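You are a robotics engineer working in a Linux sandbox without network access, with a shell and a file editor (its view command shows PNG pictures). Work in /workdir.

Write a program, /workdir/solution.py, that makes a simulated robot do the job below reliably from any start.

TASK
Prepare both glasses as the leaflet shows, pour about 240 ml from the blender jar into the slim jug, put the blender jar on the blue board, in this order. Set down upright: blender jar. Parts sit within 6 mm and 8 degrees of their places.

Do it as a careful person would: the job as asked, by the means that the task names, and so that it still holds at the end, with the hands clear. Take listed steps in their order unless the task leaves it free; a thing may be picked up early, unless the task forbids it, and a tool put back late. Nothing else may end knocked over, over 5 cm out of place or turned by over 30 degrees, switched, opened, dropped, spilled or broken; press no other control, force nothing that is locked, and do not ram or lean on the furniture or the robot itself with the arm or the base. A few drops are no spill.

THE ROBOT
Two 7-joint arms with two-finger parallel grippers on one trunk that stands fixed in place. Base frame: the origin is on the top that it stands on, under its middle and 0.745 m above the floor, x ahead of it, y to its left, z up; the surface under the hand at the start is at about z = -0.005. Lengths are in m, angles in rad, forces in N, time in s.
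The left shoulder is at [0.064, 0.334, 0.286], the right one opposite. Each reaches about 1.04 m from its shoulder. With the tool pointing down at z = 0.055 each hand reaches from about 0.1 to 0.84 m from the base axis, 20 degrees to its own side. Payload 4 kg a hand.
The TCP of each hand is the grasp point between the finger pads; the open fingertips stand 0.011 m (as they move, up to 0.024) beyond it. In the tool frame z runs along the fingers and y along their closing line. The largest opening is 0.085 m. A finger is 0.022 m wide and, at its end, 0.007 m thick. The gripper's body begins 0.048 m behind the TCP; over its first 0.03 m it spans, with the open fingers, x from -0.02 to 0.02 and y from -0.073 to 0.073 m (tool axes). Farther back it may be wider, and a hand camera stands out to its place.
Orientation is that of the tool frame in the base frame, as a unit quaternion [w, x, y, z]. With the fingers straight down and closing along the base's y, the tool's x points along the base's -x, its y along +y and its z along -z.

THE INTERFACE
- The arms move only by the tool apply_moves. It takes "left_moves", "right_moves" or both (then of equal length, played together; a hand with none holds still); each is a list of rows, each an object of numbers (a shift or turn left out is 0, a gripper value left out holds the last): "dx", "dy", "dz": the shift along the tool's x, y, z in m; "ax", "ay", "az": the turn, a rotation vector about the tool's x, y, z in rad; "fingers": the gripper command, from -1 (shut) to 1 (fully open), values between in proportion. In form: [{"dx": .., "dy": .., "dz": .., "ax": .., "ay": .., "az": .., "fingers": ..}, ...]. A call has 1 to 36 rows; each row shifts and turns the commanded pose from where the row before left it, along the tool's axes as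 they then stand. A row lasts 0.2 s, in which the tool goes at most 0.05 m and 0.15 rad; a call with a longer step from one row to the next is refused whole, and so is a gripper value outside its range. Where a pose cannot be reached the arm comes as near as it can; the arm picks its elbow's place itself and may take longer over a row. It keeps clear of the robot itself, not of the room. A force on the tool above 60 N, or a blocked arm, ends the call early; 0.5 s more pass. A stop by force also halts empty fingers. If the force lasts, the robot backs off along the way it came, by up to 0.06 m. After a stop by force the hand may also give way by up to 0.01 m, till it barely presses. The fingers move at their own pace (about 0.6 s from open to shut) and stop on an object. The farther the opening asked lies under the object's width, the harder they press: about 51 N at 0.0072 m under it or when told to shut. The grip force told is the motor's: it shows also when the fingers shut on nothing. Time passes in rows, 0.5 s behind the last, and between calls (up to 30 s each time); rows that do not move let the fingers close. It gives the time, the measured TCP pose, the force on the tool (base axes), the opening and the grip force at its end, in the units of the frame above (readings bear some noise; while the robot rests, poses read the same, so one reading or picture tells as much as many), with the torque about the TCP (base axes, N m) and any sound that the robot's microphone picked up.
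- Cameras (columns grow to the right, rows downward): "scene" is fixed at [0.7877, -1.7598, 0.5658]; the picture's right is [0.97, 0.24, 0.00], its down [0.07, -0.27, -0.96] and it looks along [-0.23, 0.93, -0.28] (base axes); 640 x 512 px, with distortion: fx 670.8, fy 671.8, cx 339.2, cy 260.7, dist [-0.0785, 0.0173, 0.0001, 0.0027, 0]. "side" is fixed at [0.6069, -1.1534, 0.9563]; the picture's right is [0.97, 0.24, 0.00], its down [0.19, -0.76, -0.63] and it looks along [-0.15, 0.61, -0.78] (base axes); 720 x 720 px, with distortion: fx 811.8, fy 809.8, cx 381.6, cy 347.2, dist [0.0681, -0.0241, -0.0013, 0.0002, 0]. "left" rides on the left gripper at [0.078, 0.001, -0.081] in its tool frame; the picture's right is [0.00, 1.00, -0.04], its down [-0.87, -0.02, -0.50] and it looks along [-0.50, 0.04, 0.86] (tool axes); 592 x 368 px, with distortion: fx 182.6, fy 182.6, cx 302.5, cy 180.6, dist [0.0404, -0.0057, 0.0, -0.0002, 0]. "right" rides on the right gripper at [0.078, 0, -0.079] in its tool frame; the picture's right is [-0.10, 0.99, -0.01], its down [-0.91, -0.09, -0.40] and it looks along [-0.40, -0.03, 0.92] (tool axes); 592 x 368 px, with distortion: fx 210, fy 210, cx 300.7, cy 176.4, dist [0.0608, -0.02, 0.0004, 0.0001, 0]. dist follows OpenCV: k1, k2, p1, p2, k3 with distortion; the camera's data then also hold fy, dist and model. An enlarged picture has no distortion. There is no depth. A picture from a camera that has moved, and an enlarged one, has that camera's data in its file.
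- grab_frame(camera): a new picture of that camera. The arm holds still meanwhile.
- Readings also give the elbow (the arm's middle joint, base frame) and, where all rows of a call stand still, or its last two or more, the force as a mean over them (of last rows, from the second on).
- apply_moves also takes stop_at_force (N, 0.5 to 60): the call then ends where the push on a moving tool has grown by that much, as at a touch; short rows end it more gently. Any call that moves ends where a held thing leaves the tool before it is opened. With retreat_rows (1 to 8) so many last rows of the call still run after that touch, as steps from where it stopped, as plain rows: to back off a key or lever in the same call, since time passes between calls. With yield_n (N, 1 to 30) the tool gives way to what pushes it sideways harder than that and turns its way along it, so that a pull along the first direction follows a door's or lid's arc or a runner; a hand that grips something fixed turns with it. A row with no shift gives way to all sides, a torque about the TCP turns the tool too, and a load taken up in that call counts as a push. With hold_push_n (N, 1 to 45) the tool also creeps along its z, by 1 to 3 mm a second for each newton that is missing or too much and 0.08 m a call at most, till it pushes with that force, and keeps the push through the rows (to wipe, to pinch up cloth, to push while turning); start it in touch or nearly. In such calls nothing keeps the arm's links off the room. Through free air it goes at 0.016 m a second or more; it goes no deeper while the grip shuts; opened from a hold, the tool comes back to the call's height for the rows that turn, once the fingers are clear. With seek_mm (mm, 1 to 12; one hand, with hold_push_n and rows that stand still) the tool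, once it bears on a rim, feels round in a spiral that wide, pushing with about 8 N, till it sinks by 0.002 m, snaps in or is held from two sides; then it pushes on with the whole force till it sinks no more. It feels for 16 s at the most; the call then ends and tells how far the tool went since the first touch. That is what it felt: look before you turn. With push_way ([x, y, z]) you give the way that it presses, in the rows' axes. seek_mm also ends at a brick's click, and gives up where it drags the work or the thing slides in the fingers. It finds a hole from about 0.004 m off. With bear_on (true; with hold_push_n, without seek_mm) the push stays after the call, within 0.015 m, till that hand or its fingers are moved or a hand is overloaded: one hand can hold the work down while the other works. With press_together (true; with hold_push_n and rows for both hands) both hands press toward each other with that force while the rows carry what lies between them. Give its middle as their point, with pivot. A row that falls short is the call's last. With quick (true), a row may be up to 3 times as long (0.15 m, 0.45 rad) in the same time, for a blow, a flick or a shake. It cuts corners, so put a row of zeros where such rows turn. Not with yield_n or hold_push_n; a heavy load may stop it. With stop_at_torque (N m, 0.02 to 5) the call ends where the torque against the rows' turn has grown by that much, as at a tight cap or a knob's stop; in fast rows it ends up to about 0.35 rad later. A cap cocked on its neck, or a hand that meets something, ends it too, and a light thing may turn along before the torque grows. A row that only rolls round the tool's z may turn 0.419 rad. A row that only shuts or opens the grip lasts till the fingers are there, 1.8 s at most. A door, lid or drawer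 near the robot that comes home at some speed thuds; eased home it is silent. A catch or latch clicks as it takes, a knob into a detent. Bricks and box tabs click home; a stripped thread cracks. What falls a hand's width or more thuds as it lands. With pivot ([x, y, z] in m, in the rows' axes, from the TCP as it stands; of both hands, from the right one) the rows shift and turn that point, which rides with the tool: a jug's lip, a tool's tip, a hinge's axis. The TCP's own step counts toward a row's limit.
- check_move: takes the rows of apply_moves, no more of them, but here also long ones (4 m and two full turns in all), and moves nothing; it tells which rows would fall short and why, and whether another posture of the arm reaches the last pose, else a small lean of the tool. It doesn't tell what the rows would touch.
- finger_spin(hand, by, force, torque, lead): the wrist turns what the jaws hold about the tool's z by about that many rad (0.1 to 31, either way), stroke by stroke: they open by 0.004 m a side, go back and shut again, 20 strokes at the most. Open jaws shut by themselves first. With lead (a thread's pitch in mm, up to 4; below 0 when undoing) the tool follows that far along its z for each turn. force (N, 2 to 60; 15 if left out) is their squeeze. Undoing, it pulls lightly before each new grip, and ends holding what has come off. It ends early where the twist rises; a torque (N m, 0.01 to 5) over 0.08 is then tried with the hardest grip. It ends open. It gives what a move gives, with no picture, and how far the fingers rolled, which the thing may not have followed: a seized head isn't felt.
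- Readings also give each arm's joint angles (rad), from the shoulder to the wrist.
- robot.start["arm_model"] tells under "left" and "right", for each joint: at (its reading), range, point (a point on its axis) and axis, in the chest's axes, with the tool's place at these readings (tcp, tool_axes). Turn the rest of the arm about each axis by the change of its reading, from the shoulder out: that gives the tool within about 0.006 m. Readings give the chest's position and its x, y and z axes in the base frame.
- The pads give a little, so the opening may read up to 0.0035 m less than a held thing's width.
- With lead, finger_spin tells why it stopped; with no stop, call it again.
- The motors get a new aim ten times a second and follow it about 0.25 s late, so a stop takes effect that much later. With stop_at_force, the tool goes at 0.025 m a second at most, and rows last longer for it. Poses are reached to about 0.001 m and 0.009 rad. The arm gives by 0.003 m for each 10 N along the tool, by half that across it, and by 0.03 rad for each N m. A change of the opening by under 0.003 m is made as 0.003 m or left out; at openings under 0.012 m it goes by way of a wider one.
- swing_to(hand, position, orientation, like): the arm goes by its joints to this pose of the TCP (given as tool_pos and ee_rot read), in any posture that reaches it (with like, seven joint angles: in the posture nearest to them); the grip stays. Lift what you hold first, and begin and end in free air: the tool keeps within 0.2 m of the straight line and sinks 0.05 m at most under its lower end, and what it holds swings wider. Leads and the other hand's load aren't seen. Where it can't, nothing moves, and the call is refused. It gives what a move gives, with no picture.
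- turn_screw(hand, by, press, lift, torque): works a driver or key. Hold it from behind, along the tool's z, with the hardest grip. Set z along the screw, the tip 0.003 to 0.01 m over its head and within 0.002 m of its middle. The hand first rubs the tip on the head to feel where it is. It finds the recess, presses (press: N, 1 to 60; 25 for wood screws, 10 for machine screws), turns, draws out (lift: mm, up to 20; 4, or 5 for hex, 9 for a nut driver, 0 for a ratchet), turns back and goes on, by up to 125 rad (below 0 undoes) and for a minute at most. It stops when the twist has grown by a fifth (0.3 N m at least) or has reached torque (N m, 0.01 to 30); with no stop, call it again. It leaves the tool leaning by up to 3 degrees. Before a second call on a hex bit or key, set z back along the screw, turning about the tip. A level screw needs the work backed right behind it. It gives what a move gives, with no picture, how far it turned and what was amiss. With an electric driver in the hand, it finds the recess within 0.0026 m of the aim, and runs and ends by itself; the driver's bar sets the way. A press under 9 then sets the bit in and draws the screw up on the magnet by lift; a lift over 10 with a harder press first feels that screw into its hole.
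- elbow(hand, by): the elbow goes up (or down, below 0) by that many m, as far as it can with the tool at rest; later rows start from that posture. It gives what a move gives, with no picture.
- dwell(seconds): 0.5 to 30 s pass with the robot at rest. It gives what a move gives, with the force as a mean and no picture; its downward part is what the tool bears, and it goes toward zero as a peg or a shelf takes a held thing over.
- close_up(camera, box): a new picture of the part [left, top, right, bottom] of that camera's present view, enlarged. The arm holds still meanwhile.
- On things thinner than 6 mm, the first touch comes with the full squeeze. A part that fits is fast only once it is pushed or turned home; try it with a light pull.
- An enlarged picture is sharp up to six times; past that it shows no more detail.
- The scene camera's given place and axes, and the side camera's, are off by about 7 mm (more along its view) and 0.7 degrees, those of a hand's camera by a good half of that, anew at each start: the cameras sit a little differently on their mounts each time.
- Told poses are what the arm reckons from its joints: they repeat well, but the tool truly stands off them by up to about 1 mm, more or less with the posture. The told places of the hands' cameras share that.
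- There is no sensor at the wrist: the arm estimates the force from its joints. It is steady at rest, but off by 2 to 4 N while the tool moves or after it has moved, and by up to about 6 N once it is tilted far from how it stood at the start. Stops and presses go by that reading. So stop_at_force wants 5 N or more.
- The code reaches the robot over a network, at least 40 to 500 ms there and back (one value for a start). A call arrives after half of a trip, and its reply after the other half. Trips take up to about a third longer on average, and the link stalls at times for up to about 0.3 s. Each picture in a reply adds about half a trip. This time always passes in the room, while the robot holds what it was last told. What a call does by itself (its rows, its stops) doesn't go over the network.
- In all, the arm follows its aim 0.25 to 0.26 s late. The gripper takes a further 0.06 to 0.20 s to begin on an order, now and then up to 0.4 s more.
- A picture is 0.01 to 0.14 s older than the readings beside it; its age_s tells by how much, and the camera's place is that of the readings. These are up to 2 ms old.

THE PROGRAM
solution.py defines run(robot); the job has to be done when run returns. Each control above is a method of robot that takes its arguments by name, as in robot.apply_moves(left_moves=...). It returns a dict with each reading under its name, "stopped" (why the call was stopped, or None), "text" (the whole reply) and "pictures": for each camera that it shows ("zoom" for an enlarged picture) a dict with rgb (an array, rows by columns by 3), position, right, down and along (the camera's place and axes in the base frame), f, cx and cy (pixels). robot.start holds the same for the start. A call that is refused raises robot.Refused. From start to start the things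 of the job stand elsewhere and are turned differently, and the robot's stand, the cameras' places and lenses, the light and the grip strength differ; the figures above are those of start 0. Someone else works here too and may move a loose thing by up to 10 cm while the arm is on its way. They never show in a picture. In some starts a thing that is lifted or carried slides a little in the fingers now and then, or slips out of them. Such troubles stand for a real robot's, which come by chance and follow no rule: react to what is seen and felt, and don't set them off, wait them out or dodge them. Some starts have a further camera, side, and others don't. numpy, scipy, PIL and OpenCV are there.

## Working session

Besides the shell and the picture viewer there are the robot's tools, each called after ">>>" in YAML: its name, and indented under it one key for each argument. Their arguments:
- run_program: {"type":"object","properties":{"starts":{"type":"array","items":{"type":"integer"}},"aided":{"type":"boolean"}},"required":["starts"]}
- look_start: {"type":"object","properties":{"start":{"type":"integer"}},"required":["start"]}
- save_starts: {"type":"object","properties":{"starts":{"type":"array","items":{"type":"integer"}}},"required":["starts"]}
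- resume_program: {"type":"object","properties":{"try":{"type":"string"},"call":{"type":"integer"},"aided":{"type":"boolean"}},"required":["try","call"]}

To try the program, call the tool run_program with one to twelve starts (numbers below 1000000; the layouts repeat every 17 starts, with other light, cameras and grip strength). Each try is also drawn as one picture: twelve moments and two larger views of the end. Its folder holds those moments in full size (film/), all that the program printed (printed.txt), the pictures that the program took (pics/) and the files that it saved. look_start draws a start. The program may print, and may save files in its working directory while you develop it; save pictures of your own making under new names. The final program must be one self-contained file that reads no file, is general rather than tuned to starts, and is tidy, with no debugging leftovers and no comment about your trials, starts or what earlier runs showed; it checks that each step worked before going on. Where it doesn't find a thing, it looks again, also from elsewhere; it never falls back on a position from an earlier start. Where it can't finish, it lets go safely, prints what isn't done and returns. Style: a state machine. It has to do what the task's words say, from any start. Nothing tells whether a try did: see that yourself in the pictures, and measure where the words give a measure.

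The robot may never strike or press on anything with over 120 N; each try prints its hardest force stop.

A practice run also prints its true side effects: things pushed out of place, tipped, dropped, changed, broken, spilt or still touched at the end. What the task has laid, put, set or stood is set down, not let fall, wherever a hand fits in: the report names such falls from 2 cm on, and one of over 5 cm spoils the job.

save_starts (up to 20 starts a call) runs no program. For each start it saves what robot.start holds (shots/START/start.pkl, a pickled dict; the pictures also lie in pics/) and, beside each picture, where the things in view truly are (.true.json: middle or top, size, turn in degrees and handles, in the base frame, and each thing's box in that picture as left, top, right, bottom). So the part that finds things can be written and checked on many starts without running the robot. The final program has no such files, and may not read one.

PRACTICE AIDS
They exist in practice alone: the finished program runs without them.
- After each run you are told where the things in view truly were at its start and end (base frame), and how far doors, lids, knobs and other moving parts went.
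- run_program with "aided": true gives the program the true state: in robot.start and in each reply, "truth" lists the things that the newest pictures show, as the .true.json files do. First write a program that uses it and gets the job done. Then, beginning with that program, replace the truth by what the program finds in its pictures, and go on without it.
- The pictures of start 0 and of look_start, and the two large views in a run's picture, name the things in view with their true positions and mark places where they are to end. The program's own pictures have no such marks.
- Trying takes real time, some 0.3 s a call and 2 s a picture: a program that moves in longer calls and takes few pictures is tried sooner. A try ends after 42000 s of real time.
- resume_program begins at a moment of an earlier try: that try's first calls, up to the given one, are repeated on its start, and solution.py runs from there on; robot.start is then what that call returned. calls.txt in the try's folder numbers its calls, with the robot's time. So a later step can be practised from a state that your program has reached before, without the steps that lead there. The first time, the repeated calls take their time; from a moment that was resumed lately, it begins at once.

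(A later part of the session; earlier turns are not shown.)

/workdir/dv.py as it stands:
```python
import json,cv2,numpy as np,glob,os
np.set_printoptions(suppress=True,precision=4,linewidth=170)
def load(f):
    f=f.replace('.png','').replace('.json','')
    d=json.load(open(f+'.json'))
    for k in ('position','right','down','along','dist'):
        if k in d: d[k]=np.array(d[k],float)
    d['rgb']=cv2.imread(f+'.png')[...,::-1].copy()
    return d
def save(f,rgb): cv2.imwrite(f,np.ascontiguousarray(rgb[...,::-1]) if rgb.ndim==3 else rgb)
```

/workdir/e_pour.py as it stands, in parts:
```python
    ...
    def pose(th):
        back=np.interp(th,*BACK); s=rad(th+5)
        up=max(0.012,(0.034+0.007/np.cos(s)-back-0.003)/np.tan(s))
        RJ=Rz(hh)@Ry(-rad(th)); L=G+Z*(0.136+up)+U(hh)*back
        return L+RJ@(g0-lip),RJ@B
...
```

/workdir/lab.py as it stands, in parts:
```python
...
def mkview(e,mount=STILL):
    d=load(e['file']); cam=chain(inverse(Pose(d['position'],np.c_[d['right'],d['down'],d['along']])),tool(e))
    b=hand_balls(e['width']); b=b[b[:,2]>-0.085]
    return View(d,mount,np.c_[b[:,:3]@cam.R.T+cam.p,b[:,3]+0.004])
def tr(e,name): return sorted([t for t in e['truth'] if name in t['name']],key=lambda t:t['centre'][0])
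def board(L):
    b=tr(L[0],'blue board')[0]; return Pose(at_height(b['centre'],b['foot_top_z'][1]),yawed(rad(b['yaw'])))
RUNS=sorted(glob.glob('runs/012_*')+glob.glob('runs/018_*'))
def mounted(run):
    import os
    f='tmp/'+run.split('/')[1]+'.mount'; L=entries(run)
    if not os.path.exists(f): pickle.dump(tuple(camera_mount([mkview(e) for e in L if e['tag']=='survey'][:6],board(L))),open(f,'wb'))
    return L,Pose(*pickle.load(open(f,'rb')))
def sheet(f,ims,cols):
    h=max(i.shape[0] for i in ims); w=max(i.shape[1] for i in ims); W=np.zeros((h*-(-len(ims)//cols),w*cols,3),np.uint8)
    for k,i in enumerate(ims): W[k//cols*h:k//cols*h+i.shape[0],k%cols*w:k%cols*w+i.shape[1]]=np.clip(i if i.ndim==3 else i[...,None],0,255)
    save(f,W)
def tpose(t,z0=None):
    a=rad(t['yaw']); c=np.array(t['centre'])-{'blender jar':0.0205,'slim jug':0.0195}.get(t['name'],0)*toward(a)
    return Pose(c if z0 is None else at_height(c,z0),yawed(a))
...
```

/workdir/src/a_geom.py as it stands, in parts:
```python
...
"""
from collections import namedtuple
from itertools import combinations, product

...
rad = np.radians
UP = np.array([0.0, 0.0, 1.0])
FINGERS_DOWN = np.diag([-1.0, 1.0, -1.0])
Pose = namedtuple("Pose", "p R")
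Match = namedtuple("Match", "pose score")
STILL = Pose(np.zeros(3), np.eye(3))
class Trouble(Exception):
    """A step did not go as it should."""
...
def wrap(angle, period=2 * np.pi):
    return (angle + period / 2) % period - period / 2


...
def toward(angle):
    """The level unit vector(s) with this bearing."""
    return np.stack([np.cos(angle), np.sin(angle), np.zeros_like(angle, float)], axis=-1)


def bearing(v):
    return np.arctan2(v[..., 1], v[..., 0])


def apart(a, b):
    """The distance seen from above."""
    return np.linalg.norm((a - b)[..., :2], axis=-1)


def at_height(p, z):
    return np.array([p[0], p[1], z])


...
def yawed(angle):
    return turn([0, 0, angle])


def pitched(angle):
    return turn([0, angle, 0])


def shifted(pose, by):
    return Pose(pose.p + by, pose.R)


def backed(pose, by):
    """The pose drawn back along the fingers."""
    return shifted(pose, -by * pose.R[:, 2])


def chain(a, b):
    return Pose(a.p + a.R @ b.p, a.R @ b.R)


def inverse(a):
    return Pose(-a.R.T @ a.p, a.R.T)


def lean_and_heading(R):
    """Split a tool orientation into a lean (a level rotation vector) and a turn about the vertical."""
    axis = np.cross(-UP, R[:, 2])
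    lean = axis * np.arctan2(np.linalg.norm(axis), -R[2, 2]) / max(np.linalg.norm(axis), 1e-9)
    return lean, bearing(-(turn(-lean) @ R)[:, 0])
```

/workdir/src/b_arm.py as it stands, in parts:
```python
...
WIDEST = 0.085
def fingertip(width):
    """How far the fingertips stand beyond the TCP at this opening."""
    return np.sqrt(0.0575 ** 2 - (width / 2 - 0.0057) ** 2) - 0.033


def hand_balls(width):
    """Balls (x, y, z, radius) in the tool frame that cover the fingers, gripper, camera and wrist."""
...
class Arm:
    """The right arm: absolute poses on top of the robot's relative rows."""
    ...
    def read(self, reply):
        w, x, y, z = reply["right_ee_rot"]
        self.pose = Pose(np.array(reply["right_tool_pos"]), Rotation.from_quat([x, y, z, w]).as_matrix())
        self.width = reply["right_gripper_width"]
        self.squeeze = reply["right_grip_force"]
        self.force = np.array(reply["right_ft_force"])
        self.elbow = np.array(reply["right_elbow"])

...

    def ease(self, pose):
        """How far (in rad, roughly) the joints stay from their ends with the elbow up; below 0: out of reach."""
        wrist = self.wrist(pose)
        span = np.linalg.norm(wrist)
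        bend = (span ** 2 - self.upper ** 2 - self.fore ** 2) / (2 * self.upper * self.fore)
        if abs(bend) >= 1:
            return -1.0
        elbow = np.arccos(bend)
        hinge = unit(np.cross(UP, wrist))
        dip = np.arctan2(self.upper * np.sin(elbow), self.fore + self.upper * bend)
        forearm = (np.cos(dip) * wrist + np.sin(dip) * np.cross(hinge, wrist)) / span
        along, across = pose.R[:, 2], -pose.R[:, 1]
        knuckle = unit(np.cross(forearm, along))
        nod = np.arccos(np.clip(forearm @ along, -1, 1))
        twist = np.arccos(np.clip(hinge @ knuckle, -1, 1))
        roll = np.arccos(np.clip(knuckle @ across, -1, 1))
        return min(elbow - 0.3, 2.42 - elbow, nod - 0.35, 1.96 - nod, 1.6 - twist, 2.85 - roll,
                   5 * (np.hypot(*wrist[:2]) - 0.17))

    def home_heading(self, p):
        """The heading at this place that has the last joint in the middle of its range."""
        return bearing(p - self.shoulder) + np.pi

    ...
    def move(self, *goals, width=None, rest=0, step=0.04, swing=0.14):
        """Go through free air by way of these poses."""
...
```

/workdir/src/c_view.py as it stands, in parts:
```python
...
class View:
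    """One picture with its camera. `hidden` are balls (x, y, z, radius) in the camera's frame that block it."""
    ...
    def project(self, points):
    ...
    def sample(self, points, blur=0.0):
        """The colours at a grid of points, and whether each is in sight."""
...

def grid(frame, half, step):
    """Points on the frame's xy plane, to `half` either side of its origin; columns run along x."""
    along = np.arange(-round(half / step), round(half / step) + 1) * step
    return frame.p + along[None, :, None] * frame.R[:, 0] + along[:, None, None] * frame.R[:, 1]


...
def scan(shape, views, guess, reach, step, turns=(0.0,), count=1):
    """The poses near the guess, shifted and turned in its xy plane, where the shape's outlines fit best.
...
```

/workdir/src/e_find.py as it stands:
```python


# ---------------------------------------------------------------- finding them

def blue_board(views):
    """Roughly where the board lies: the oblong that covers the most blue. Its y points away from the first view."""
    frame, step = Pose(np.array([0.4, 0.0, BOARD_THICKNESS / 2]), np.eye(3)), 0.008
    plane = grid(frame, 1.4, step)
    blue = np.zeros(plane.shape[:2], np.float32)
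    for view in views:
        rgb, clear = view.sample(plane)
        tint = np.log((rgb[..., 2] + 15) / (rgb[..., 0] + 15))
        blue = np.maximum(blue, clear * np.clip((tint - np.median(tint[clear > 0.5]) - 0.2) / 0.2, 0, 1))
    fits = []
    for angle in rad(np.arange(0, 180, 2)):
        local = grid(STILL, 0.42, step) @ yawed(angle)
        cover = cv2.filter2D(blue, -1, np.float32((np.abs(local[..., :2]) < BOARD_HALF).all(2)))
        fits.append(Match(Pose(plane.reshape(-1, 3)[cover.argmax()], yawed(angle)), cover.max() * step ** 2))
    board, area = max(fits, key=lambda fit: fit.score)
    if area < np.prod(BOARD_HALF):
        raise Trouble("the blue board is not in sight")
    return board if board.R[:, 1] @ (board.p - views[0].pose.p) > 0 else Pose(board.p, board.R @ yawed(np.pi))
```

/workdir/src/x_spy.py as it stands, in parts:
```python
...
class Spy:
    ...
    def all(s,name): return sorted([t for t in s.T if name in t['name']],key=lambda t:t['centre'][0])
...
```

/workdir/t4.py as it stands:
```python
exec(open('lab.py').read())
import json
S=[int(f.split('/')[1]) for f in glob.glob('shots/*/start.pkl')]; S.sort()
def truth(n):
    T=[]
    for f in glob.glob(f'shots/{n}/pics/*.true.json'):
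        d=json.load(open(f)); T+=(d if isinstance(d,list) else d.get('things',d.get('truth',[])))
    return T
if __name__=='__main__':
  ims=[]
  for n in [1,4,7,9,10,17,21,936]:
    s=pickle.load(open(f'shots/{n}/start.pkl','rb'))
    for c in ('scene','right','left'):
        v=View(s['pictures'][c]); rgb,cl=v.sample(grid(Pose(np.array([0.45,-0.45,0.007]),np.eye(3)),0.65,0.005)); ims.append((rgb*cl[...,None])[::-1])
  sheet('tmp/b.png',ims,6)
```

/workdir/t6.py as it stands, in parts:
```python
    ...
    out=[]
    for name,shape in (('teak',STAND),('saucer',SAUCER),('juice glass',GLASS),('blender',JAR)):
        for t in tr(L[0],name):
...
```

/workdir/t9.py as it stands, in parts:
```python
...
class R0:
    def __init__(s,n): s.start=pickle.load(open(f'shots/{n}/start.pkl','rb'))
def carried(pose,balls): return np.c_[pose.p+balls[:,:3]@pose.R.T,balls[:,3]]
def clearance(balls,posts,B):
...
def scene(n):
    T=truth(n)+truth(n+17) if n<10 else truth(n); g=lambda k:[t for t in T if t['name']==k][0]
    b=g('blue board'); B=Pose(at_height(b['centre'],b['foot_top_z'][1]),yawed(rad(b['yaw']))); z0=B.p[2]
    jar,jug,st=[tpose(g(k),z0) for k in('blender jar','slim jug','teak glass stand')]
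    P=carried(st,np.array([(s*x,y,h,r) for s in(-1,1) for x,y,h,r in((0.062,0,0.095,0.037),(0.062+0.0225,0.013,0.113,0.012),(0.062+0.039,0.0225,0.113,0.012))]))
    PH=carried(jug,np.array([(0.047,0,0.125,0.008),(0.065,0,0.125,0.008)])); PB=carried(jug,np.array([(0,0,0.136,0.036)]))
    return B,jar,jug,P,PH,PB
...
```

```bash
cd /workdir
cat > t13.py <<'E'
exec(open('lab.py').read())
ims=[]
for run in RUNS:
    L,m=mounted(run); B=board(L); z0=B.p[2]; J=tpose(tr(L[0],'blender')[0],z0)
    E=[e for e in L if e['tag']=='over blender']+[e for e in L if e['tag']=='survey'][2:3]
    for e in E:
        rgb,_=mkview(e,m).sample(grid(Pose(J.p+UP*0.113,B.R),0.055,0.0005)); ims.append(rgb)
    d=tpose(tr(L[-1],'dish')[0],z0)
    print([(((np.array(t['centre'])-d.p)@d.R*1000).round(),t['yaw']-round(np.degrees(bearing(d.R[:,0])))) for t in tr(L[0],'ice cube')])
sheet('tmp/b.png',ims,6)
E
python t13.py
```

```text
[(array([27., -9., 19.]), 19.0), (array([-28.,   0.,  19.]), 264.0)]
[(array([-30.,  -0.,  19.]), 44.0), (array([27., -0., 19.]), 72.0)]
[(array([-27.,   9.,  19.]), -185.0), (array([36., -1., 19.]), -87.0)]
[(array([28., -2., 19.]), -174.0), (array([-22., -14.,  19.]), -147.0)]
[(array([-36.,  -1.,  19.]), 102.0), (array([35., -3., 19.]), 29.0)]
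[(array([35., -1., 19.]), 223.0), (array([-38.,  -6.,  19.]), 190.0)]
[(array([-27.,   9.,  19.]), -185.0), (array([36., -1., 19.]), -87.0)]
[(array([-34.,  -4.,  19.]), -176.0), (array([17., 14., 19.]), -189.0)]
[(array([28., -0., 19.]), -78.0), (array([-26.,  12.,  19.]), 58.0)]
```

View /workdir/tmp/b.png

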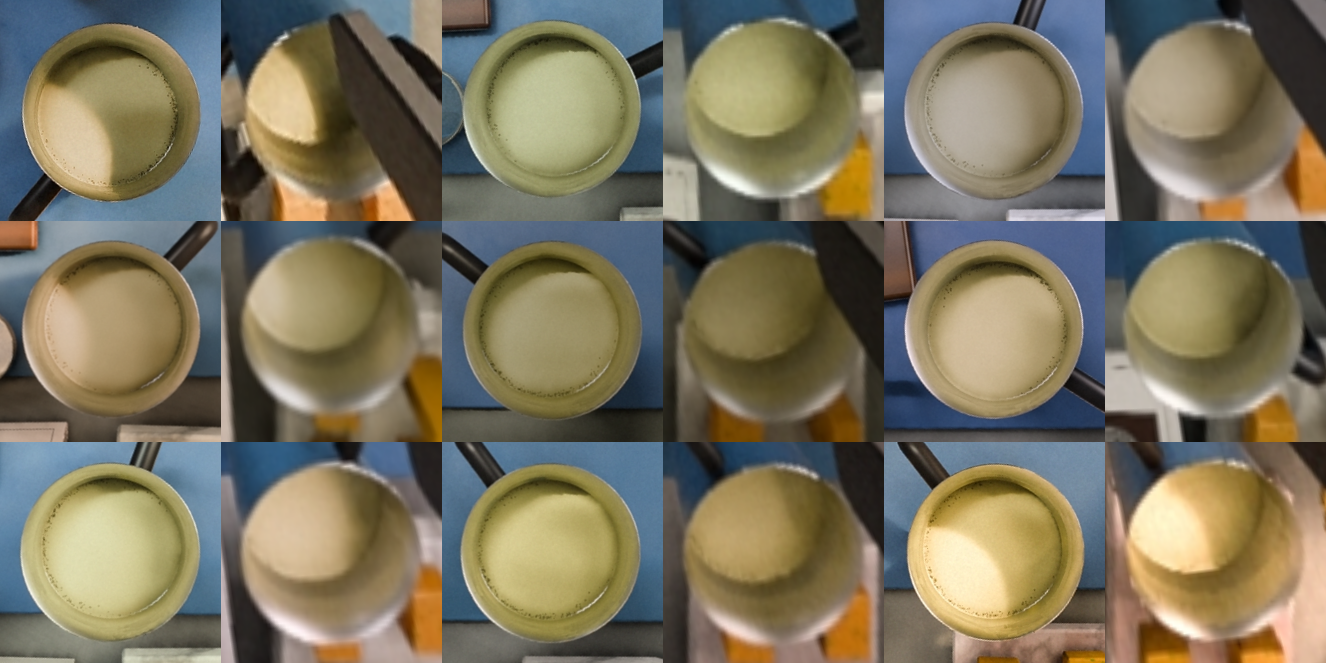

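```bash
cd /workdir && mkdir -p old && cp -r src old/src_v1 && python - <<'E'
p='src/a_geom.py'; s=open(p).read()
s=s.replace('''def lean_and_heading(R):''','''def spun(pose, angle):
    """The pose turned about the vertical through it."""
    return Pose(pose.p, yawed(angle) @ pose.R)


def placed_at(pose, rows):
    """Rows that begin with x, y, z in the pose's frame, brought into the outer frame."""
    rows = np.asarray(rows, float)
    return np.column_stack([pose.p + rows[:, :3] @ pose.R.T, rows[:, 3:]])


def lean_and_heading(R):''')
s=s.replace("from collections import namedtuple\n","from collections import Counter, namedtuple\nfrom copy import copy\n")
open(p,'w').write(s)
p='src/c_view.py'; s=open(p).read()
s=s.replace('''

def grid(frame''','''
    def greens(self):
        """The same view, white where it shows the green of a lime's peel and black elsewhere."""
        r, g, b = np.moveaxis(cv2.GaussianBlur(self.rgb.astype(np.float32), (0, 0), 0.7), 2, 0)
        green = np.clip(((g - b) / (g + 12) - 0.3) / 0.2, 0, 1) * np.clip((g / (r + 1) - 0.85) / 0.15, 0, 1)
        view = copy(self)
        view.rgb = np.dstack([255 * green] * 3)
        return view


def grid(frame''')
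open(p,'w').write(s)
E
cat > src/d_shapes.py <<'E'


# ---------------------------------------------------------------- the things

ROUND = np.exp(1j * np.linspace(0, 2 * np.pi, 73))
BOARD_HALF, BOARD_TOP = (0.35, 0.185), 0.007
SEATS, SEAT_TOP, SAUCER_FLOOR, GLASS_HEIGHT = (-0.062, 0.062), 0.012, 0.004, 0.079
JAR_RADIUS, JAR_HEIGHT, JUG_RADIUS, JUG_HEIGHT = 0.045, 0.113, 0.034, 0.136
ICE_RIDGES = [np.array(ridge) / 1000 for ridge in (
    (-3.6 + 14.2j, -2.1 + 10.6j, 1.9 + 8.7j, 6.6 + 8.7j), (2.8 + 1.9j, 7.5 + 0.9j, 11.9 - 1.7j, 14.7 - 4.9j),
    (1.9 - 1.3j, 0.6 - 6j, -0.4 - 9.8j, -0.6 - 13.2j), (-10.8 + 7.9j, -4.7 + 7.4j, -1.3 + 5.3j, 2.3j),
    (5.8 - 7j, 6.6 - 9.8j, 9.4 - 11.5j))]
ICE_SKIN = np.array([way / np.linalg.norm(way, 7) * (0.0179, 0.0165, 0.0148)
                     for way in product(np.linspace(-1, 1, 9), repeat=3) if max(map(abs, way)) == 1])


def oblong(x, y):
    return np.array([x + 1j * y, -x + 1j * y, -x - 1j * y, x - 1j * y, x + 1j * y])


def bar(inner, outer, half):
    """A handle's top bar from above: two sides and a round end."""
    return np.r_[inner - 1j * half, outer - half - 1j * half * ROUND[:37:4], inner + 1j * half]


def fixed(outlines):
    return lambda eye: outlines


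def ice_cube(eye):
    """A rounded cube's outline as the eye sees it, and the ridges on its top that tell which way round it lies."""
    shadow = (ICE_SKIN + (ICE_SKIN - eye) * ICE_SKIN[:, 2:] / (eye[2] - ICE_SKIN[:, 2:]))[:, :2]
    hull = cv2.convexHull(np.float32(shadow * 1000))[:, 0] @ [0.001, 0.001j]
    return {0.0: [np.r_[hull, hull[0]]], 0.014: ICE_RIDGES}


# count: how many there are; period: the turn after which it looks the same (0: round); rest: the height of its
# origin where it waits; sure: the score that proves it; posts: upright cylinders (x, y, top, radius, height) round it.
Kind = namedtuple("Kind", "name count period rest sure posts shape")
STAND = Kind("stand", 1, np.pi, 0.0, 0.45, tuple((x, 0, SEAT_TOP, 0.07, SEAT_TOP) for x in SEATS),
             fixed({0.0115: [oblong(0.122, 0.062)] + [0.041 * ROUND + x for x in SEATS]}))
SAUCER = Kind("saucer", 2, 0, 0.0, 0.9, ((0, 0, 0.018, 0.05, 0.018),),
              fixed({0.016: [0.05 * ROUND, 0.0463 * ROUND], 0.004: [0.0393 * ROUND]}))
GLASS = Kind("glass", 2, 0, 0.0, 0.75, ((0, 0, GLASS_HEIGHT, 0.037, GLASS_HEIGHT),),
             fixed({0.078: [0.0358 * ROUND, 0.0346 * ROUND], 0.003: [0.035 * ROUND]}))
DISH = Kind("ice dish", 1, np.pi, 0.0, 0.9, tuple((x, 0, 0.012, 0.042, 0.012) for x in (-0.029, 0.029)),
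            fixed({0.011: [0.0695 * ROUND.real + 0.0425j * ROUND.imag]}))
ICE = Kind("ice cube", 2, 2 * np.pi, 0.019, 0.58, ((0, 0, 0.015, 0.02, 0.03),), ice_cube)
LIME = Kind("lime wheel", 2, np.pi, 0.0355, 0.7, tuple((x, 0, 0.022, 0.008, 0.044) for x in (-0.014, 0, 0.014)),
            fixed({0.0: [oblong(0.022, 0.0032)]}))
JAR = Kind("blender jar", 1, 2 * np.pi, 0.0, 0.75,
           ((0, 0, JAR_HEIGHT, JAR_RADIUS, 0.05), (0, 0, 0.063, 0.039, 0.063), (0.066, 0, 0.11, 0.015, 0.075)),
           fixed({JAR_HEIGHT: [JAR_RADIUS * ROUND], 0.104: [bar(0.046, 0.08, 0.0063)]}))
JUG = Kind("slim jug", 1, 2 * np.pi, 0.0, 0.6, ((0, 0, JUG_HEIGHT, 0.036, JUG_HEIGHT), (0.058, 0, 0.125, 0.015, 0.09)),
           fixed({0.135: [0.0335 * ROUND], 0.123: [0.031 * ROUND], 0.118: [bar(0.036, 0.071, 0.006)],
                  0.108: [0.0315 * ROUND], 0.003: [0.0322 * ROUND, 0.0265 * ROUND]}))


def on_stand(kind, side):
    """Where the leaflet puts this part, in the stand's frame (y away from the reader)."""
    foot = np.array([SEATS[side], 0, SEAT_TOP + SAUCER_FLOOR])
    if kind is LIME:
        angle = rad((150, 30)[side])
        return Pose(foot + 0.035 * toward(angle) + (GLASS_HEIGHT - 0.0045) * UP, yawed(angle))
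    return Pose(foot + {SAUCER: -SAUCER_FLOOR, GLASS: 0.0, ICE: 0.019}[kind] * UP, np.eye(3))


def skin(kind):
    """Points (x, y, z, 0) round the tops and feet of the thing's posts."""
    return np.array([(x + radius * spot.real, y + radius * spot.imag, z, 0)
                     for x, y, top, radius, height in kind.posts for z in (top, top - height) for spot in ROUND[:-1:4]])


def look_alike_turns(kind):
    return np.arange(0, 2 * np.pi - 0.01, kind.period or rad(15))


def telling_turns(kind, step):
    return np.arange(0, max(kind.period - 0.01, 0.01), step)
E
python - <<'E'
p='/workdir/src/e_find.py'; s=open(p).read()
s=s.replace("BOARD_THICKNESS / 2","BOARD_TOP")
s+='''

def sweep(score, values):
    """The middle of the peak that the score has over these values, and the peak's height."""
    scores = np.array([score(value) for value in values])
    near = np.abs(np.arange(len(values)) - scores.argmax()) < 4
    return np.average(values, weights=near * np.maximum(scores - 0.8 * scores.max(), 1e-12)), scores.max()


def green_spots(views, frame, count):
    """Where in the frame's xy plane the views agree that there is something lime green."""
    plane = grid(frame, 0.45, 0.002)
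    green = cv2.GaussianBlur(sum(rgb[..., 0] * clear for rgb, clear in (view.greens().sample(plane) for view in views)), (0, 0), 5)
    found = []
    for _ in range(count):
        found.append(Match(Pose(plane.reshape(-1, 3)[green.argmax()], frame.R), green.max()))
        green[apart(plane, found[-1].pose.p) < 0.04] = 0
    return found


def fit(kind, view, guess, reach):
    """The best match for the thing near the guess, however it is turned, in a close picture."""
    views = [view.greens() if kind is LIME else view]
    rough = scan(kind.shape, views, guess, reach, 0.001, telling_turns(kind, rad(5)))[0].pose
    turns = rad(np.arange(-6, 7)) if kind.period else [0.0]
    return max((scan(kind.shape, views, spun(rough, quarter * np.pi / 2), 0.003, 0.0005, turns)[0]
                for quarter in range(4 if kind is ICE else 1)), key=lambda match: match.score)


class Eye:
    """The camera on the right hand."""

    def __init__(self, robot, arm):
        self.robot, self.arm = robot, arm
        self.lens = View(robot.start["pictures"]["right"])
        self.place = chain(inverse(arm.pose), self.lens.told)
        self.mount = STILL

    def stance(self, point, swivel, tilt):
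        """The tool pose that has the camera at this point."""
        R = yawed(self.arm.home_heading(point) + rad(swivel)) @ FINGERS_DOWN @ pitched(rad(tilt))
        return Pose(point - R @ self.place.p, R)

    def picture(self, points=None):
        """A new picture: all that the camera sees, or enlarged round these points."""
        if points is None:
            picture = self.robot.grab_frame(camera="right")["pictures"]["right"]
        else:
            self.lens.pose = chain(self.arm.pose, self.place)
            pixels, size = self.lens.project(points), np.array(self.lens.rgb.shape[1::-1])
            first = np.clip(pixels.min(0), 0, size - 40)
            box = [int(v) for v in (*first, *np.clip(pixels.max(0), first + 40, size))]
            picture = self.robot.close_up(camera="right", box=box)["pictures"]["zoom"]
        balls = hand_balls(self.arm.width) + (0, 0, 0, 0.004)
        return View(picture, self.mount, placed_at(inverse(self.place), balls[balls[:, 2] > -0.085]))

    def picture_of(self, kind, pose, margin=0.02):
        points = placed_at(pose, skin(kind))[:, :3]
        return self.picture(np.vstack([points + margin * way for way in toward(rad(np.arange(0, 360, 45)))]))
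'''
open(p,'w').write(s)
E
```

```text
(no output)
```

```bash
cd /workdir && cat > src/f_juice.py <<'E'


# ---------------------------------------------------------------- the juice

WANTED_ML, CLOSE_ENOUGH_ML = 240, 20
Bore = namedtuple("Bore", "floor top radius flare")
BORES = {JAR: Bore(0.022, JAR_HEIGHT, 0.0425, 0.083), JUG: Bore(0.004, JUG_HEIGHT, 0.029, 0.0)}


def bore_radius(bore, z):
    return bore.radius - bore.flare * (bore.top - z)


def millilitres(bore, level, tilt=0.0):
    """What the vessel holds when the juice stands at this level on the wall toward which it is tilted."""
    z = np.linspace(bore.floor, bore.top, 400)
    radius = bore_radius(bore, z)
    chord = np.clip(((level - z) / max(np.tan(tilt), 1e-3) - bore_radius(bore, level)) / radius, -1, 1)
    return 1e6 * (bore.top - bore.floor) * np.mean(radius ** 2 * (np.arccos(-chord) + chord * np.sqrt(1 - chord ** 2)))


def brim_tilt(ml):
    """The tilt at which this much juice just reaches the jar's lip."""
    tilts = rad(np.arange(88, 0, -1))
    return np.interp(ml, [millilitres(BORES[JAR], JAR_HEIGHT, tilt) for tilt in tilts], tilts)


def juice_level(bore, sights):
    """The height at which the juice's edge fits all (view, vessel's pose) pairs, and how well it fits."""
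    def score(z):
        edge = fixed({0.0: [bore_radius(bore, z) * np.exp(1j * np.linspace(-1, 1, 25))]})
        return np.mean([scan(edge, [view], Pose(pose.p + z * UP, yawed(bearing(pose.p - view.pose.p))), 0, 0.0006)[0].score
                        for view, pose in sights])

    return sweep(score, np.arange(bore.floor, bore.top - 0.008, 0.001))


def pouring(jug, side, skew, tilt):
    """The jar's pose at this tilt, with its lip over the jug's middle and its wall just clear of the jug's rim.

    The jar is at the bearing `side` from the jug, and its handle is turned by `skew` from there.
    """
    back = np.interp(tilt, rad([20, 28, 45, 70]), [0.01, 0.0, 0.003, 0.006])
    wall = max(tilt, rad(20)) + BORES[JAR].flare
    above = max(0.012, (JUG_RADIUS - 0.003 + 0.007 / np.cos(wall) - back) / np.tan(wall))
    back += 0.08 * max(rad(20) - tilt, 0)
    R = yawed(side) @ pitched(-tilt)
    lip = jug.p + (JUG_HEIGHT + above) * UP + back * toward(side)
    return Pose(lip - R @ (-JAR_RADIUS, 0, JAR_HEIGHT), R @ yawed(skew))


def pour_tilts(have_ml, pour_ml):
    """One tilt for each row. A thin stream clings to the jar, so it starts briskly and is cut off briskly."""
    first, last = brim_tilt(have_ml) - rad(6), brim_tilt(have_ml - pour_ml) + rad(5)
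    along = np.linspace(0, 1, int((last - first) / rad(2.9)) + 2)
    return np.r_[first + (last - first) * along * (1.25 - 0.25 * along), last - rad([0, 8, 16, 20])]
E
cat > src/g_plan.py <<'E'


# ---------------------------------------------------------------- grips and ways

def pinch(spot, width, lean, roll=0, swivel=0):
    """The tool's pose on a thing with the fingertips at this spot; the angles are in degrees."""
    R = yawed(rad(swivel)) @ pitched(rad(lean)) @ yawed(rad(roll)) @ FINGERS_DOWN
    return backed(Pose(np.array(spot, float), R), fingertip(width))


def on_handle(lean, roll=0, swivel=0):
    """A pinch on the bend of the jar's handle or, from aside, on its upright."""
    spot, beyond = ((0.075, 0, 0.07), 0.016) if swivel else ((0.069, 0, 0.093), 0.024)
    return backed(pinch(spot, 0.013, lean, roll, swivel), -beyond)


POURING_HOLDS = ([on_handle(lean) for lean in range(10, 61, 10)]
                 + [on_handle(lean, 0, swivel) for lean in (45, 60) for swivel in (-50, -25, 25, 50)])
ROCKING_HOLD = pinch((0, 0, 0.051), 0.072, -20)
ICE_RELEASE = Pose(np.array([0.003, -0.0005, 0.035]), pitched(rad(4)))

# The openings to come with, to ask for, to expect and to leave with; lead: the length of the straight way in and out.
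Grip = namedtuple("Grip", "open ask width release lead holds")
GRIPS = {
    SAUCER: Grip(0.018, 0.0, 0.0045, 0.015, 0.035, [pinch((0.0405, 0, 0.006), 0.004, 37, roll) for roll in (-90, 90)]),
    GLASS: Grip(WIDEST, 0.064, 0.072, WIDEST, 0.045, [pinch((0, 0, 0.045), 0.072, lean) for lean in (-15, 0, 15)]),
    ICE: Grip(0.046, 0.026, 0.033, 0.038, 0.045, [pinch((-0.0015, 0, -0.005), 0.033, -4, roll) for roll in (0, 180)]),
    LIME: Grip(0.025, 0.003, 0.006, 0.02, 0.035,
               [backed(pinch((0, 0, 0), 0.006, lean), 0.0085) for lean in (0, -15, 15, -30, 30, -40, 40)]),
    JAR: Grip(0.028, 0.0, 0.013, 0.026, 0.05, POURING_HOLDS + [on_handle(lean, 180) for lean in range(-40, 31, 10)])}
Plan = namedtuple("Plan", "strain choice")


def easiest(plans):
    return min(plans, key=lambda plan: plan.strain)


class Space:
    """Rates poses and ways by how near they come to things and to the joints' ends. A strain of 1 is too near."""

    def __init__(self, arm, board, things):
        self.arm, self.board = arm, board
        self.posts = np.vstack([np.zeros((0, 5))] + [placed_at(pose, kind.posts) for kind, pose in things])

    def crowding(self, balls, spare=None):
        """The strain from the posts, except those round the point `spare`, and from the leaflet behind the board."""
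        posts = self.posts if spare is None else self.posts[apart(self.posts[:, :3], spare) > self.posts[:, 3]]
        out = np.stack([apart(balls[:, None, :3], posts[:, :3]) - posts[:, 3], balls[:, None, 2] - posts[:, 2]])
        _, y, z, radius = placed_at(inverse(self.board), balls).T
        leaflet = np.maximum(BOARD_HALF[1] + 0.005 + 0.4 * z - y, z - 0.27)
        gaps = np.column_stack([np.linalg.norm(np.maximum(out, 0), axis=0) + np.minimum(out.max(0), 0), leaflet])
        return np.exp(-(gaps - radius[:, None]).min(0) / 0.006).sum()

    def strain(self, poses, balls, spare=None):
        reach = np.exp(-min(map(self.arm.ease, poses)) / 0.15)
        return reach + self.crowding(np.vstack([placed_at(pose, balls) for pose in poses]), spare)

    def grasp(self, kind, pose, hold):
        grip, tool = GRIPS[kind], chain(pose, hold)
        return self.strain([tool, backed(tool, grip.lead), shifted(tool, 0.03 * UP)], hand_balls(grip.open), pose.p)

    def route(self, kind, hold, start, goal):
        """The tool poses that carry the thing level, and no higher than need be, from above start to above goal."""
        balls = np.vstack([hand_balls(GRIPS[kind].width), placed_at(inverse(hold), skin(kind))])
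        spin = bearing((goal.R @ start.R.T)[:, 0])
        plans = []
        for angle, rise in product((spin, spin - np.copysign(2 * np.pi, spin)), np.arange(0, 0.15, 0.02)):
            height = max(start.p[2], goal.p[2]) + rise + (0.04 if kind is LIME else 0.025)
            poses = [chain(Pose(at_height(start.p + t * (goal.p - start.p), height), yawed(t * angle) @ start.R), hold)
                     for t in np.linspace(0, 1, int(max(abs(angle) / 0.27, apart(start.p, goal.p) / 0.035)) + 2)]
            plans.append(Plan(self.strain(poses, balls) + rise + 0.02 * abs(angle), poses))
        return easiest(plans)

    def transfer(self, kind, source, goal):
        """The hold, and the look-alike poses of source and goal, that make the part easiest to move."""
        plans = []
        for hold in GRIPS[kind].holds:
            ends = [sorted((Plan(self.grasp(kind, spun(end, angle), hold), spun(end, angle))
                            for angle in look_alike_turns(kind)), key=lambda plan: plan.strain)[:2] for end in (source, goal)]
            plans += [Plan(a.strain + b.strain + self.route(kind, hold, a.choice, b.choice).strain + hold.R[2, 2] + 1,
                           (hold, a.choice, b.choice)) for a, b in product(*ends)]
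        return easiest(plans)

    def pours(self, jug):
        """For each pouring hold, the easiest (hold, side, skew) to pour with."""
        ways = [(side, skew, [pouring(jug, side, skew, tilt) for tilt in rad([0, 20, 30, 45, 60, 80])])
                for side, skew in product(rad(np.arange(0, 360, 7.5)), rad([0, -30, 30]))]
        ways = [(self.crowding(np.vstack([placed_at(jar, skin(JAR)) for jar in way[2]]), jug.p), *way) for way in ways]
        ways = sorted(ways, key=lambda way: way[0])[:60]
        balls = hand_balls(GRIPS[JAR].width)
        return [easiest(Plan(crowding + self.strain([chain(jar, hold) for jar in jars], balls) + 0.2 * abs(skew),
                             (hold, side, skew)) for crowding, side, skew, jars in ways) for hold in POURING_HOLDS]

    def pour_from(self, jar, pours):
        """The easiest of these pours, counting the grasp of the jar where it stands."""
        return easiest(Plan(pour.strain + self.grasp(JAR, jar, pour.choice[0]), pour.choice) for pour in pours)

    def standing_place(self, jar, hold, next_use=lambda pose: 0.0):
        """A free place near the jar, well inside the board, where it can be stood with this hold."""
        spots = [spot for spot in grid(self.board, BOARD_HALF[0], 0.025).reshape(-1, 3)
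                 if inside(self.board, spot, JAR_RADIUS + 0.015)
                 and np.all(apart(self.posts[:, :3], spot) - self.posts[:, 3] > JAR_RADIUS + 0.01)]
        if not spots:
            raise Trouble("there is no free place for the jar on the board")
        poses = [Pose(spot, yawed(angle)) for spot in sorted(spots, key=lambda spot: apart(spot, jar.p))[:25]
                 for angle in rad(np.arange(0, 360, 20))]
        plans = sorted((Plan(self.grasp(JAR, pose, hold) + self.crowding(placed_at(pose, skin(JAR))) + apart(pose.p, jar.p), pose)
                        for pose in poses), key=lambda plan: plan.strain)[:200]
        plans = sorted((Plan(strain + next_use(pose), pose) for strain, pose in plans), key=lambda plan: plan.strain)[:12]
        return easiest(Plan(strain + self.route(JAR, hold, jar, pose).strain, pose) for strain, pose in plans)


def inside(board, point, margin):
    return np.all(np.abs((point - board.p) @ board.R)[:2] < np.array(BOARD_HALF) - margin)
E
cat > t14.py <<'E'
import sys; sys.argv.append('x')
src=open('t9.py').read(); exec(src[:src.index('def carried')]); 
def things(n):
    T=sum((truth(m) for m in S if m%17==n),[]); out=[]
    b=[t for t in T if t['name']=='blue board'][0]; B=Pose(at_height(b['centre'],b['foot_top_z'][1]),yawed(rad(b['yaw'])))
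    for k,nm in((STAND,'teak'),(SAUCER,'saucer'),(GLASS,'juice glass'),(ICE,'ice cube'),(LIME,'lime'),(JAR,'blender'),(JUG,'slim')):
        for t in T:
            if nm in t['name']:
                p=tpose(t,B.p[2]+k.rest)
                if all(kk is not k or apart(q.p,p.p)>0.01 for kk,q in out): out.append((k,p))
    return B,out
def hn(h): return 'b%.0f s%.0f f%d'%(np.degrees(np.arccos(-h.R[2,2]))*np.sign(-h.R[0,2]),np.degrees(wrap(bearing(h.R[:,1])-np.pi/2,np.pi)),h.R[1,1]<0)
if len(sys.argv)==2:
  for n in range(17):
    arm=Arm(R0(n)); B,TH=things(n); st=TH[0][1]; out=[]; t0=time.time(); by=bearing(B.R[:,0]); D=lambda a:round(np.degrees(wrap(a-by)))
    for kind in (SAUCER,GLASS,ICE,LIME):
        for side in (0,1):
            goal=chain(st,on_stand(kind,side)); i=min((i for i,x in enumerate(TH) if x[0] is kind and apart(x[1].p,st.p)>0.105),key=lambda i:apart(TH[i][1].p,goal.p))
            s=TH.pop(i)[1]; p=Space(arm,B,TH).transfer(kind,s,chain(goal,ICE_RELEASE) if kind is ICE else goal); TH.append((kind,goal)); out.append('%.2f'%p.strain+('(%.0f)'%np.degrees(np.arccos(-p.choice[0].R[2,2])) if kind is LIME else ''))
    t1=time.time(); jar=TH.pop([i for i,x in enumerate(TH) if x[0] is JAR][0])[1]; jug=[x[1] for x in TH if x[0] is JUG][0]
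    sp=Space(arm,B,TH); pours=sp.pours(jug); p=sp.pour_from(jar,pours); t2=time.time()
    print(n,*out,'| best %.2f direct %.2f'%(easiest(pours).strain,p.strain),hn(p.choice[0]),D(p.choice[1]),round(np.degrees(p.choice[2])),'%.1fs %.1fs'%(t1-t0,t2-t1))
    if p.strain>easiest(pours).strain+0.5:
        pours=sorted(pours,key=lambda p:p.strain)[:4]
        for g in sorted((Plan(sp.grasp(JAR,jar,h),h) for h in GRIPS[JAR].holds),key=lambda p:p.strain)[:2]:
            q=sp.standing_place(jar,g.choice,lambda pose:sp.pour_from(pose,pours).strain); p=sp.pour_from(q.choice,pours)
            print('     turn %.2f'%g.strain,hn(g.choice),'%.2f'%q.strain,((q.choice.p-B.p)@B.R)[:2],D(bearing(q.choice.R[:,0])),'then %.2f'%p.strain,hn(p.choice[0]),D(p.choice[1]),round(np.degrees(p.choice[2])),'route %.2f'%sp.route(JAR,p.choice[0],q.choice,pouring(jug,*p.choice[1:],0)).strain,'%.1fs'%(time.time()-t2))
    else: print('     route %.2f'%sp.route(JAR,p.choice[0],jar,pouring(jug,*p.choice[1:],0)).strain)
E
time python t14.py
```

```text
0 0.26 0.38 0.13 0.14 0.58 0.15 0.40(30) 1.28(15) | best 0.51 direct 0.64 b10 s0 f0 -37 -30 4.5s 0.5s
     route 0.55
1 0.27 0.49 0.17 0.12 1.30 0.25 0.42(30) 1.72(15) | best 0.73 direct 1.09 b10 s0 f0 -34 -30 4.3s 0.6s
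     route 0.82
2 0.27 0.41 0.18 0.10 2.16 0.97 0.41(30) 1.79(15) | best 0.35 direct 0.37 b30 s0 f0 -37 -30 4.0s 0.6s
     route 0.32
3 0.27 0.44 0.17 0.11 0.35 0.20 0.43(30) 1.82(15) | best 0.39 direct 0.56 b10 s0 f0 -36 -30 4.1s 0.6s
     route 0.21
4 0.26 0.44 0.13 0.12 1.32 0.17 0.41(30) 1.44(15) | best 0.24 direct 0.64 b10 s0 f0 -43 -30 4.2s 0.6s
     route 1.08
5 0.27 0.46 0.18 0.11 0.73 0.25 0.40(30) 1.71(15) | best 0.32 direct 0.55 b45 s-25 f0 -42 0 4.2s 0.6s
     route 0.98
6 0.29 0.39 0.18 0.12 0.92 0.38 0.34(30) 1.35(15) | best 0.33 direct 91.39 b45 s50 f0 167 -30 4.0s 0.6s
     turn 0.09 b-40 s0 f1 1.15 [0.2   0.025] -73 then 0.36 b45 s-25 f0 160 30 route 1.84 0.8s
     turn 0.11 b-30 s0 f1 0.76 [0.175 0.075] -73 then 0.37 b45 s-25 f0 160 30 route 1.99 1.6s
7 0.27 0.51 0.13 0.13 1.78 0.18 0.30(30) 0.73(15) | best 0.80 direct 0.83 b20 s0 f0 -38 -30 4.1s 0.5s
     route 0.89
8 0.26 0.44 0.17 0.11 0.33 0.22 0.49(30) 2.04(15) | best 0.65 direct 786.43 b30 s0 f0 -34 -30 4.1s 0.6s
     turn 0.03 b-20 s0 f1 0.93 [0.2 0. ] -91 then 0.68 b30 s0 f0 -34 -30 route 0.63 0.8s
     turn 0.25 b-30 s0 f1 1.08 [0.2 0. ] -91 then 0.68 b30 s0 f0 -34 -30 route 0.63 1.6s
9 0.26 0.57 0.13 0.12 0.34 0.23 0.40(30) 1.20(15) | best 0.30 direct 1.48 b45 s-50 f0 -49 0 4.1s 0.5s
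     turn 0.06 b-40 s0 f1 1.37 [0.175 0.075] -72 then 0.85 b10 s0 f0 -42 -30 route 3.03 0.7s
     turn 0.07 b60 s-50 f0 2.02 [0.175 0.075] -72 then 0.85 b10 s0 f0 -42 -30 route 3.03 1.4s
10 0.26 0.39 0.11 0.14 0.46 0.78 0.80(30) 0.86(15) | best 0.48 direct 786.51 b45 s-25 f0 163 30 4.0s 0.6s
     turn 0.04 b-20 s0 f1 1.03 [0.175 0.1  ] -70 then 0.75 b45 s-25 f0 163 30 route 1.32 0.8s
     turn 0.27 b-30 s0 f1 1.13 [0.175 0.1  ] -70 then 0.75 b45 s-25 f0 163 30 route 1.32 1.5s
11 0.29 0.57 0.13 0.11 0.47 0.22 0.38(30) 1.43(15) | best 0.38 direct 786.15 b30 s0 f0 -38 -30 3.9s 0.5s
     turn 0.03 b-30 s0 f1 0.82 [ 0.2   -0.025] -95 then 0.39 b30 s0 f0 -38 -30 route 0.52 0.7s
     turn 0.04 b-20 s0 f1 0.72 [ 0.2   -0.025] -95 then 0.39 b30 s0 f0 -38 -30 route 0.52 1.5s
12 0.28 0.39 0.16 0.11 0.57 0.21 0.41(30) 1.61(15) | best 0.23 direct 1.07 b45 s-50 f0 -56 30 3.8s 0.5s
     turn 0.02 b45 s-50 f0 0.45 [0.2   0.075] -71 then 0.29 b45 s-25 f0 -48 0 route 0.38 0.8s
     turn 0.12 b-40 s0 f1 0.52 [0.175 0.1  ] -71 then 0.28 b45 s-25 f0 -48 0 route 0.38 1.6s
13 0.30 0.41 0.18 0.11 0.34 0.32 0.43(30) 1.99(15) | best 0.44 direct 786.38 b45 s-25 f0 158 30 3.8s 0.6s
     turn 0.06 b-20 s0 f1 0.59 [0.2 0.1] -67 then 0.46 b45 s-25 f0 158 30 route 1.77 0.9s
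     turn 0.07 b-10 s0 f1 0.63 [0.2 0.1] -67 then 0.46 b45 s-25 f0 158 30 route 1.77 1.7s
14 0.30 0.48 0.17 0.10 0.60 0.25 0.41(30) 1.95(15) | best 0.42 direct 0.45 b45 s-25 f0 164 30 4.0s 0.6s
     route 1.53
15 0.26 0.50 0.11 0.12 0.36 0.15 0.38(30) 1.04(15) | best 0.31 direct 786.43 b10 s0 f0 -45 -30 4.0s 0.5s
     turn 0.10 b-40 s0 f1 2.01 [ 0.2   -0.025] 105 then 0.59 b10 s0 f0 -45 -30 route 1.04 0.7s
     turn 0.20 b-30 s0 f1 1.27 [0.175 0.075] -75 then 0.65 b10 s0 f0 -45 -30 route 1.34 1.4s
16 0.25 0.39 0.14 0.13 1.68 0.18 0.45(30) 1.55(15) | best 0.31 direct 1.74 b45 s-50 f0 -51 0 3.9s 0.5s
     turn 0.02 b45 s-50 f0 1.24 [0.175 0.075] -74 then 0.90 b20 s0 f0 -44 -30 route 2.91 0.8s
     turn 0.15 b60 s-50 f0 2.14 [0.175 0.075] -74 then 0.90 b20 s0 f0 -44 -30 route 2.91 1.6s
real	1m33.247s
user	1m32.518s
sys	0m0.770s
```

```bash
cd /workdir && cat > t15.py <<'E'
import sys; sys.argv+=['x','y']
exec(open('t14.py').read())
import inspect
srcA=open('src/b_arm.py').read(); a=srcA.index('    def ease'); b=srcA.index('    def home_heading')
exec('class A2(Arm):\n'+srcA[a:b].replace('def ease','def terms').replace('return min(','return np.array((').replace('0.17))','0.17))).round(2)'))
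if len(sys.argv)==4:
 for n in (3,13):
    arm=A2(R0(n)); B,TH=things(n); st=TH[0][1]
    for nm,P in [('src',x[1]) for x in TH if x[0] is LIME]+[('goal',chain(st,on_stand(LIME,s))) for s in (0,1)]:
        print(n,nm,P.p.round(3))
        for lean in (-40,-20,0,20,40):
            h=backed(pinch((0,0,0),0.006,lean),0.0085)
            print('   ',lean,*[arm.terms(chain(P,Pose(h.p,h.R@yawed(k*np.pi)))) for k in (0,1)])
E
python t15.py
```

```text
3 src [ 0.245 -0.372  0.039]
    -40 [1.85 0.27 0.61 1.   1.25 2.7  0.96] [ 1.85  0.27  0.61  1.    1.25 -0.14  0.96]
    -20 [2.1  0.02 0.25 1.36 1.25 2.56 0.52] [ 2.1   0.02  0.25  1.36  1.25 -0.01  0.52]
    0 [ 2.33 -0.21 -0.13  1.74  1.6   1.88  0.1 ] [ 2.33 -0.21 -0.13  1.74  1.6   0.68  0.1 ]
    20 [ 2.46 -0.34 -0.    1.61  0.08 -0.28 -0.06] [ 2.46 -0.34 -0.    1.61  0.08  2.84 -0.06]
    40 [ 2.39 -0.27  0.23  1.38  0.35  0.09  0.12] [ 2.39 -0.27  0.23  1.38  0.35  2.47  0.12]
3 src [ 0.287 -0.333  0.039]
    -40 [1.67 0.45 0.73 0.88 1.32 2.68 1.22] [ 1.67  0.45  0.73  0.88  1.32 -0.12  1.22]
    -20 [1.95 0.17 0.35 1.26 1.34 2.57 0.76] [ 1.95  0.17  0.35  1.26  1.34 -0.01  0.76]
    0 [ 2.22 -0.1  -0.06  1.67  1.6   2.09  0.29] [ 2.22 -0.1  -0.06  1.67  1.6   0.47  0.29]
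    20 [ 2.44 -0.32 -0.01  1.62 -0.22 -0.25 -0.03] [ 2.44 -0.32 -0.01  1.62 -0.22  2.8  -0.03]
    40 [ 2.48 -0.36  0.31  1.3  -0.13  0.35 -0.02] [ 2.48 -0.36  0.31  1.3  -0.13  2.21 -0.02]
3 goal [ 0.418 -0.481  0.094]
    -40 [1.16 0.96 1.1  0.51 1.22 2.4  1.88] [1.16 0.96 1.1  0.51 1.22 0.15 1.88]
    -20 [1.43 0.69 0.74 0.87 1.34 2.26 1.48] [1.43 0.69 0.74 0.87 1.34 0.29 1.48]
    0 [1.67 0.45 0.39 1.22 1.6  1.9  1.09] [1.67 0.45 0.39 1.22 1.6  0.65 1.09]
    20 [1.86 0.26 0.22 1.39 0.96 1.08 0.82] [1.86 0.26 0.22 1.39 0.96 1.48 0.82]
    40 [1.98 0.14 0.41 1.2  0.4  0.23 0.72] [1.98 0.14 0.41 1.2  0.4  2.33 0.72]
3 goal [ 0.544 -0.616  0.094]
    -40 [ 1.86  0.26 -0.01  1.62 -0.73  2.37  0.91] [ 1.86  0.26 -0.01  1.62 -0.73  0.19  0.91]
    -20 [1.49 0.63 0.11 1.5  1.37 0.2  1.39] [1.49 0.63 0.11 1.5  1.37 2.36 1.39]
    0 [ 1.03  1.09  0.7   0.91  1.6  -0.06  1.96] [1.03 1.09 0.7  0.91 1.6  2.61 1.96]
    20 [ 0.42  1.7   1.34  0.27  1.53 -0.1   2.53] [0.42 1.7  1.34 0.27 1.53 2.66 2.53]
    40 -1.0 -1.0
13 src [ 0.231 -0.367  0.042]
    -40 [1.86 0.26 0.62 0.99 1.31 2.72 0.95] [ 1.86  0.26  0.62  0.99  1.31 -0.17  0.95]
    -20 [2.12 0.   0.26 1.35 1.3  2.61 0.48] [ 2.12  0.    0.26  1.35  1.3  -0.05  0.48]
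    0 [ 2.37 -0.25 -0.14  1.75  1.6   1.99  0.03] [ 2.37 -0.25 -0.14  1.75  1.6   0.57  0.03]
    20 [ 2.53 -0.41  0.    1.61 -0.12 -0.11 -0.19] [ 2.53 -0.41  0.    1.61 -0.12  2.67 -0.19]
    40 [ 2.47 -0.35  0.19  1.42  0.23  0.28 -0.  ] [ 2.47 -0.35  0.19  1.42  0.23  2.28 -0.  ]
13 src [ 0.281 -0.33   0.042]
    -40 [1.66 0.46 0.76 0.85 1.37 2.7  1.24] [ 1.66  0.46  0.76  0.85  1.37 -0.14  1.24]
    -20 [1.95 0.17 0.37 1.24 1.38 2.61 0.76] [ 1.95  0.17  0.37  1.24  1.38 -0.05  0.76]
    0 [ 2.23 -0.11 -0.06  1.67  1.6   2.2   0.26] [ 2.23 -0.11 -0.06  1.67  1.6   0.36  0.26]
    20 [ 2.49 -0.37  0.01  1.6  -0.43 -0.25 -0.12] [ 2.49 -0.37  0.01  1.6  -0.43  2.81 -0.12]
    40 [ 2.58 -0.46  0.37  1.24 -0.36  0.61 -0.15] [ 2.58 -0.46  0.37  1.24 -0.36  1.94 -0.15]
13 goal [ 0.411 -0.471  0.098]
    -40 [1.35 0.77 0.96 0.65 1.11 2.34 1.65] [1.35 0.77 0.96 0.65 1.11 0.22 1.65]
    -20 [1.54 0.58 0.65 0.96 1.26 2.12 1.32] [1.54 0.58 0.65 0.96 1.26 0.44 1.32]
    0 [1.7  0.42 0.39 1.22 1.6  1.64 1.04] [1.7  0.42 0.39 1.22 1.6  0.91 1.04]
    20 [1.8  0.32 0.35 1.26 1.04 0.88 0.92] [1.8  0.32 0.35 1.26 1.04 1.67 0.92]
    40 [1.82 0.3  0.55 1.06 0.68 0.29 0.97] [1.82 0.3  0.55 1.06 0.68 2.27 0.97]
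13 goal [ 0.5   -0.632  0.098]
    -40 [ 1.98  0.14 -0.01  1.62 -1.34  2.74  0.72] [ 1.98  0.14 -0.01  1.62 -1.34 -0.18  0.72]
    -20 [ 1.59  0.53  0.04  1.57  1.53 -0.15  1.24] [1.59 0.53 0.04 1.57 1.53 2.71 1.24]
    0 [ 1.15  0.97  0.65  0.96  1.6  -0.23  1.82] [1.15 0.97 0.65 0.96 1.6  2.79 1.82]
    20 [ 0.59  1.53  1.26  0.35  1.58 -0.24  2.4 ] [0.59 1.53 1.26 0.35 1.58 2.8  2.4 ]
    40 -1.0 -1.0
```

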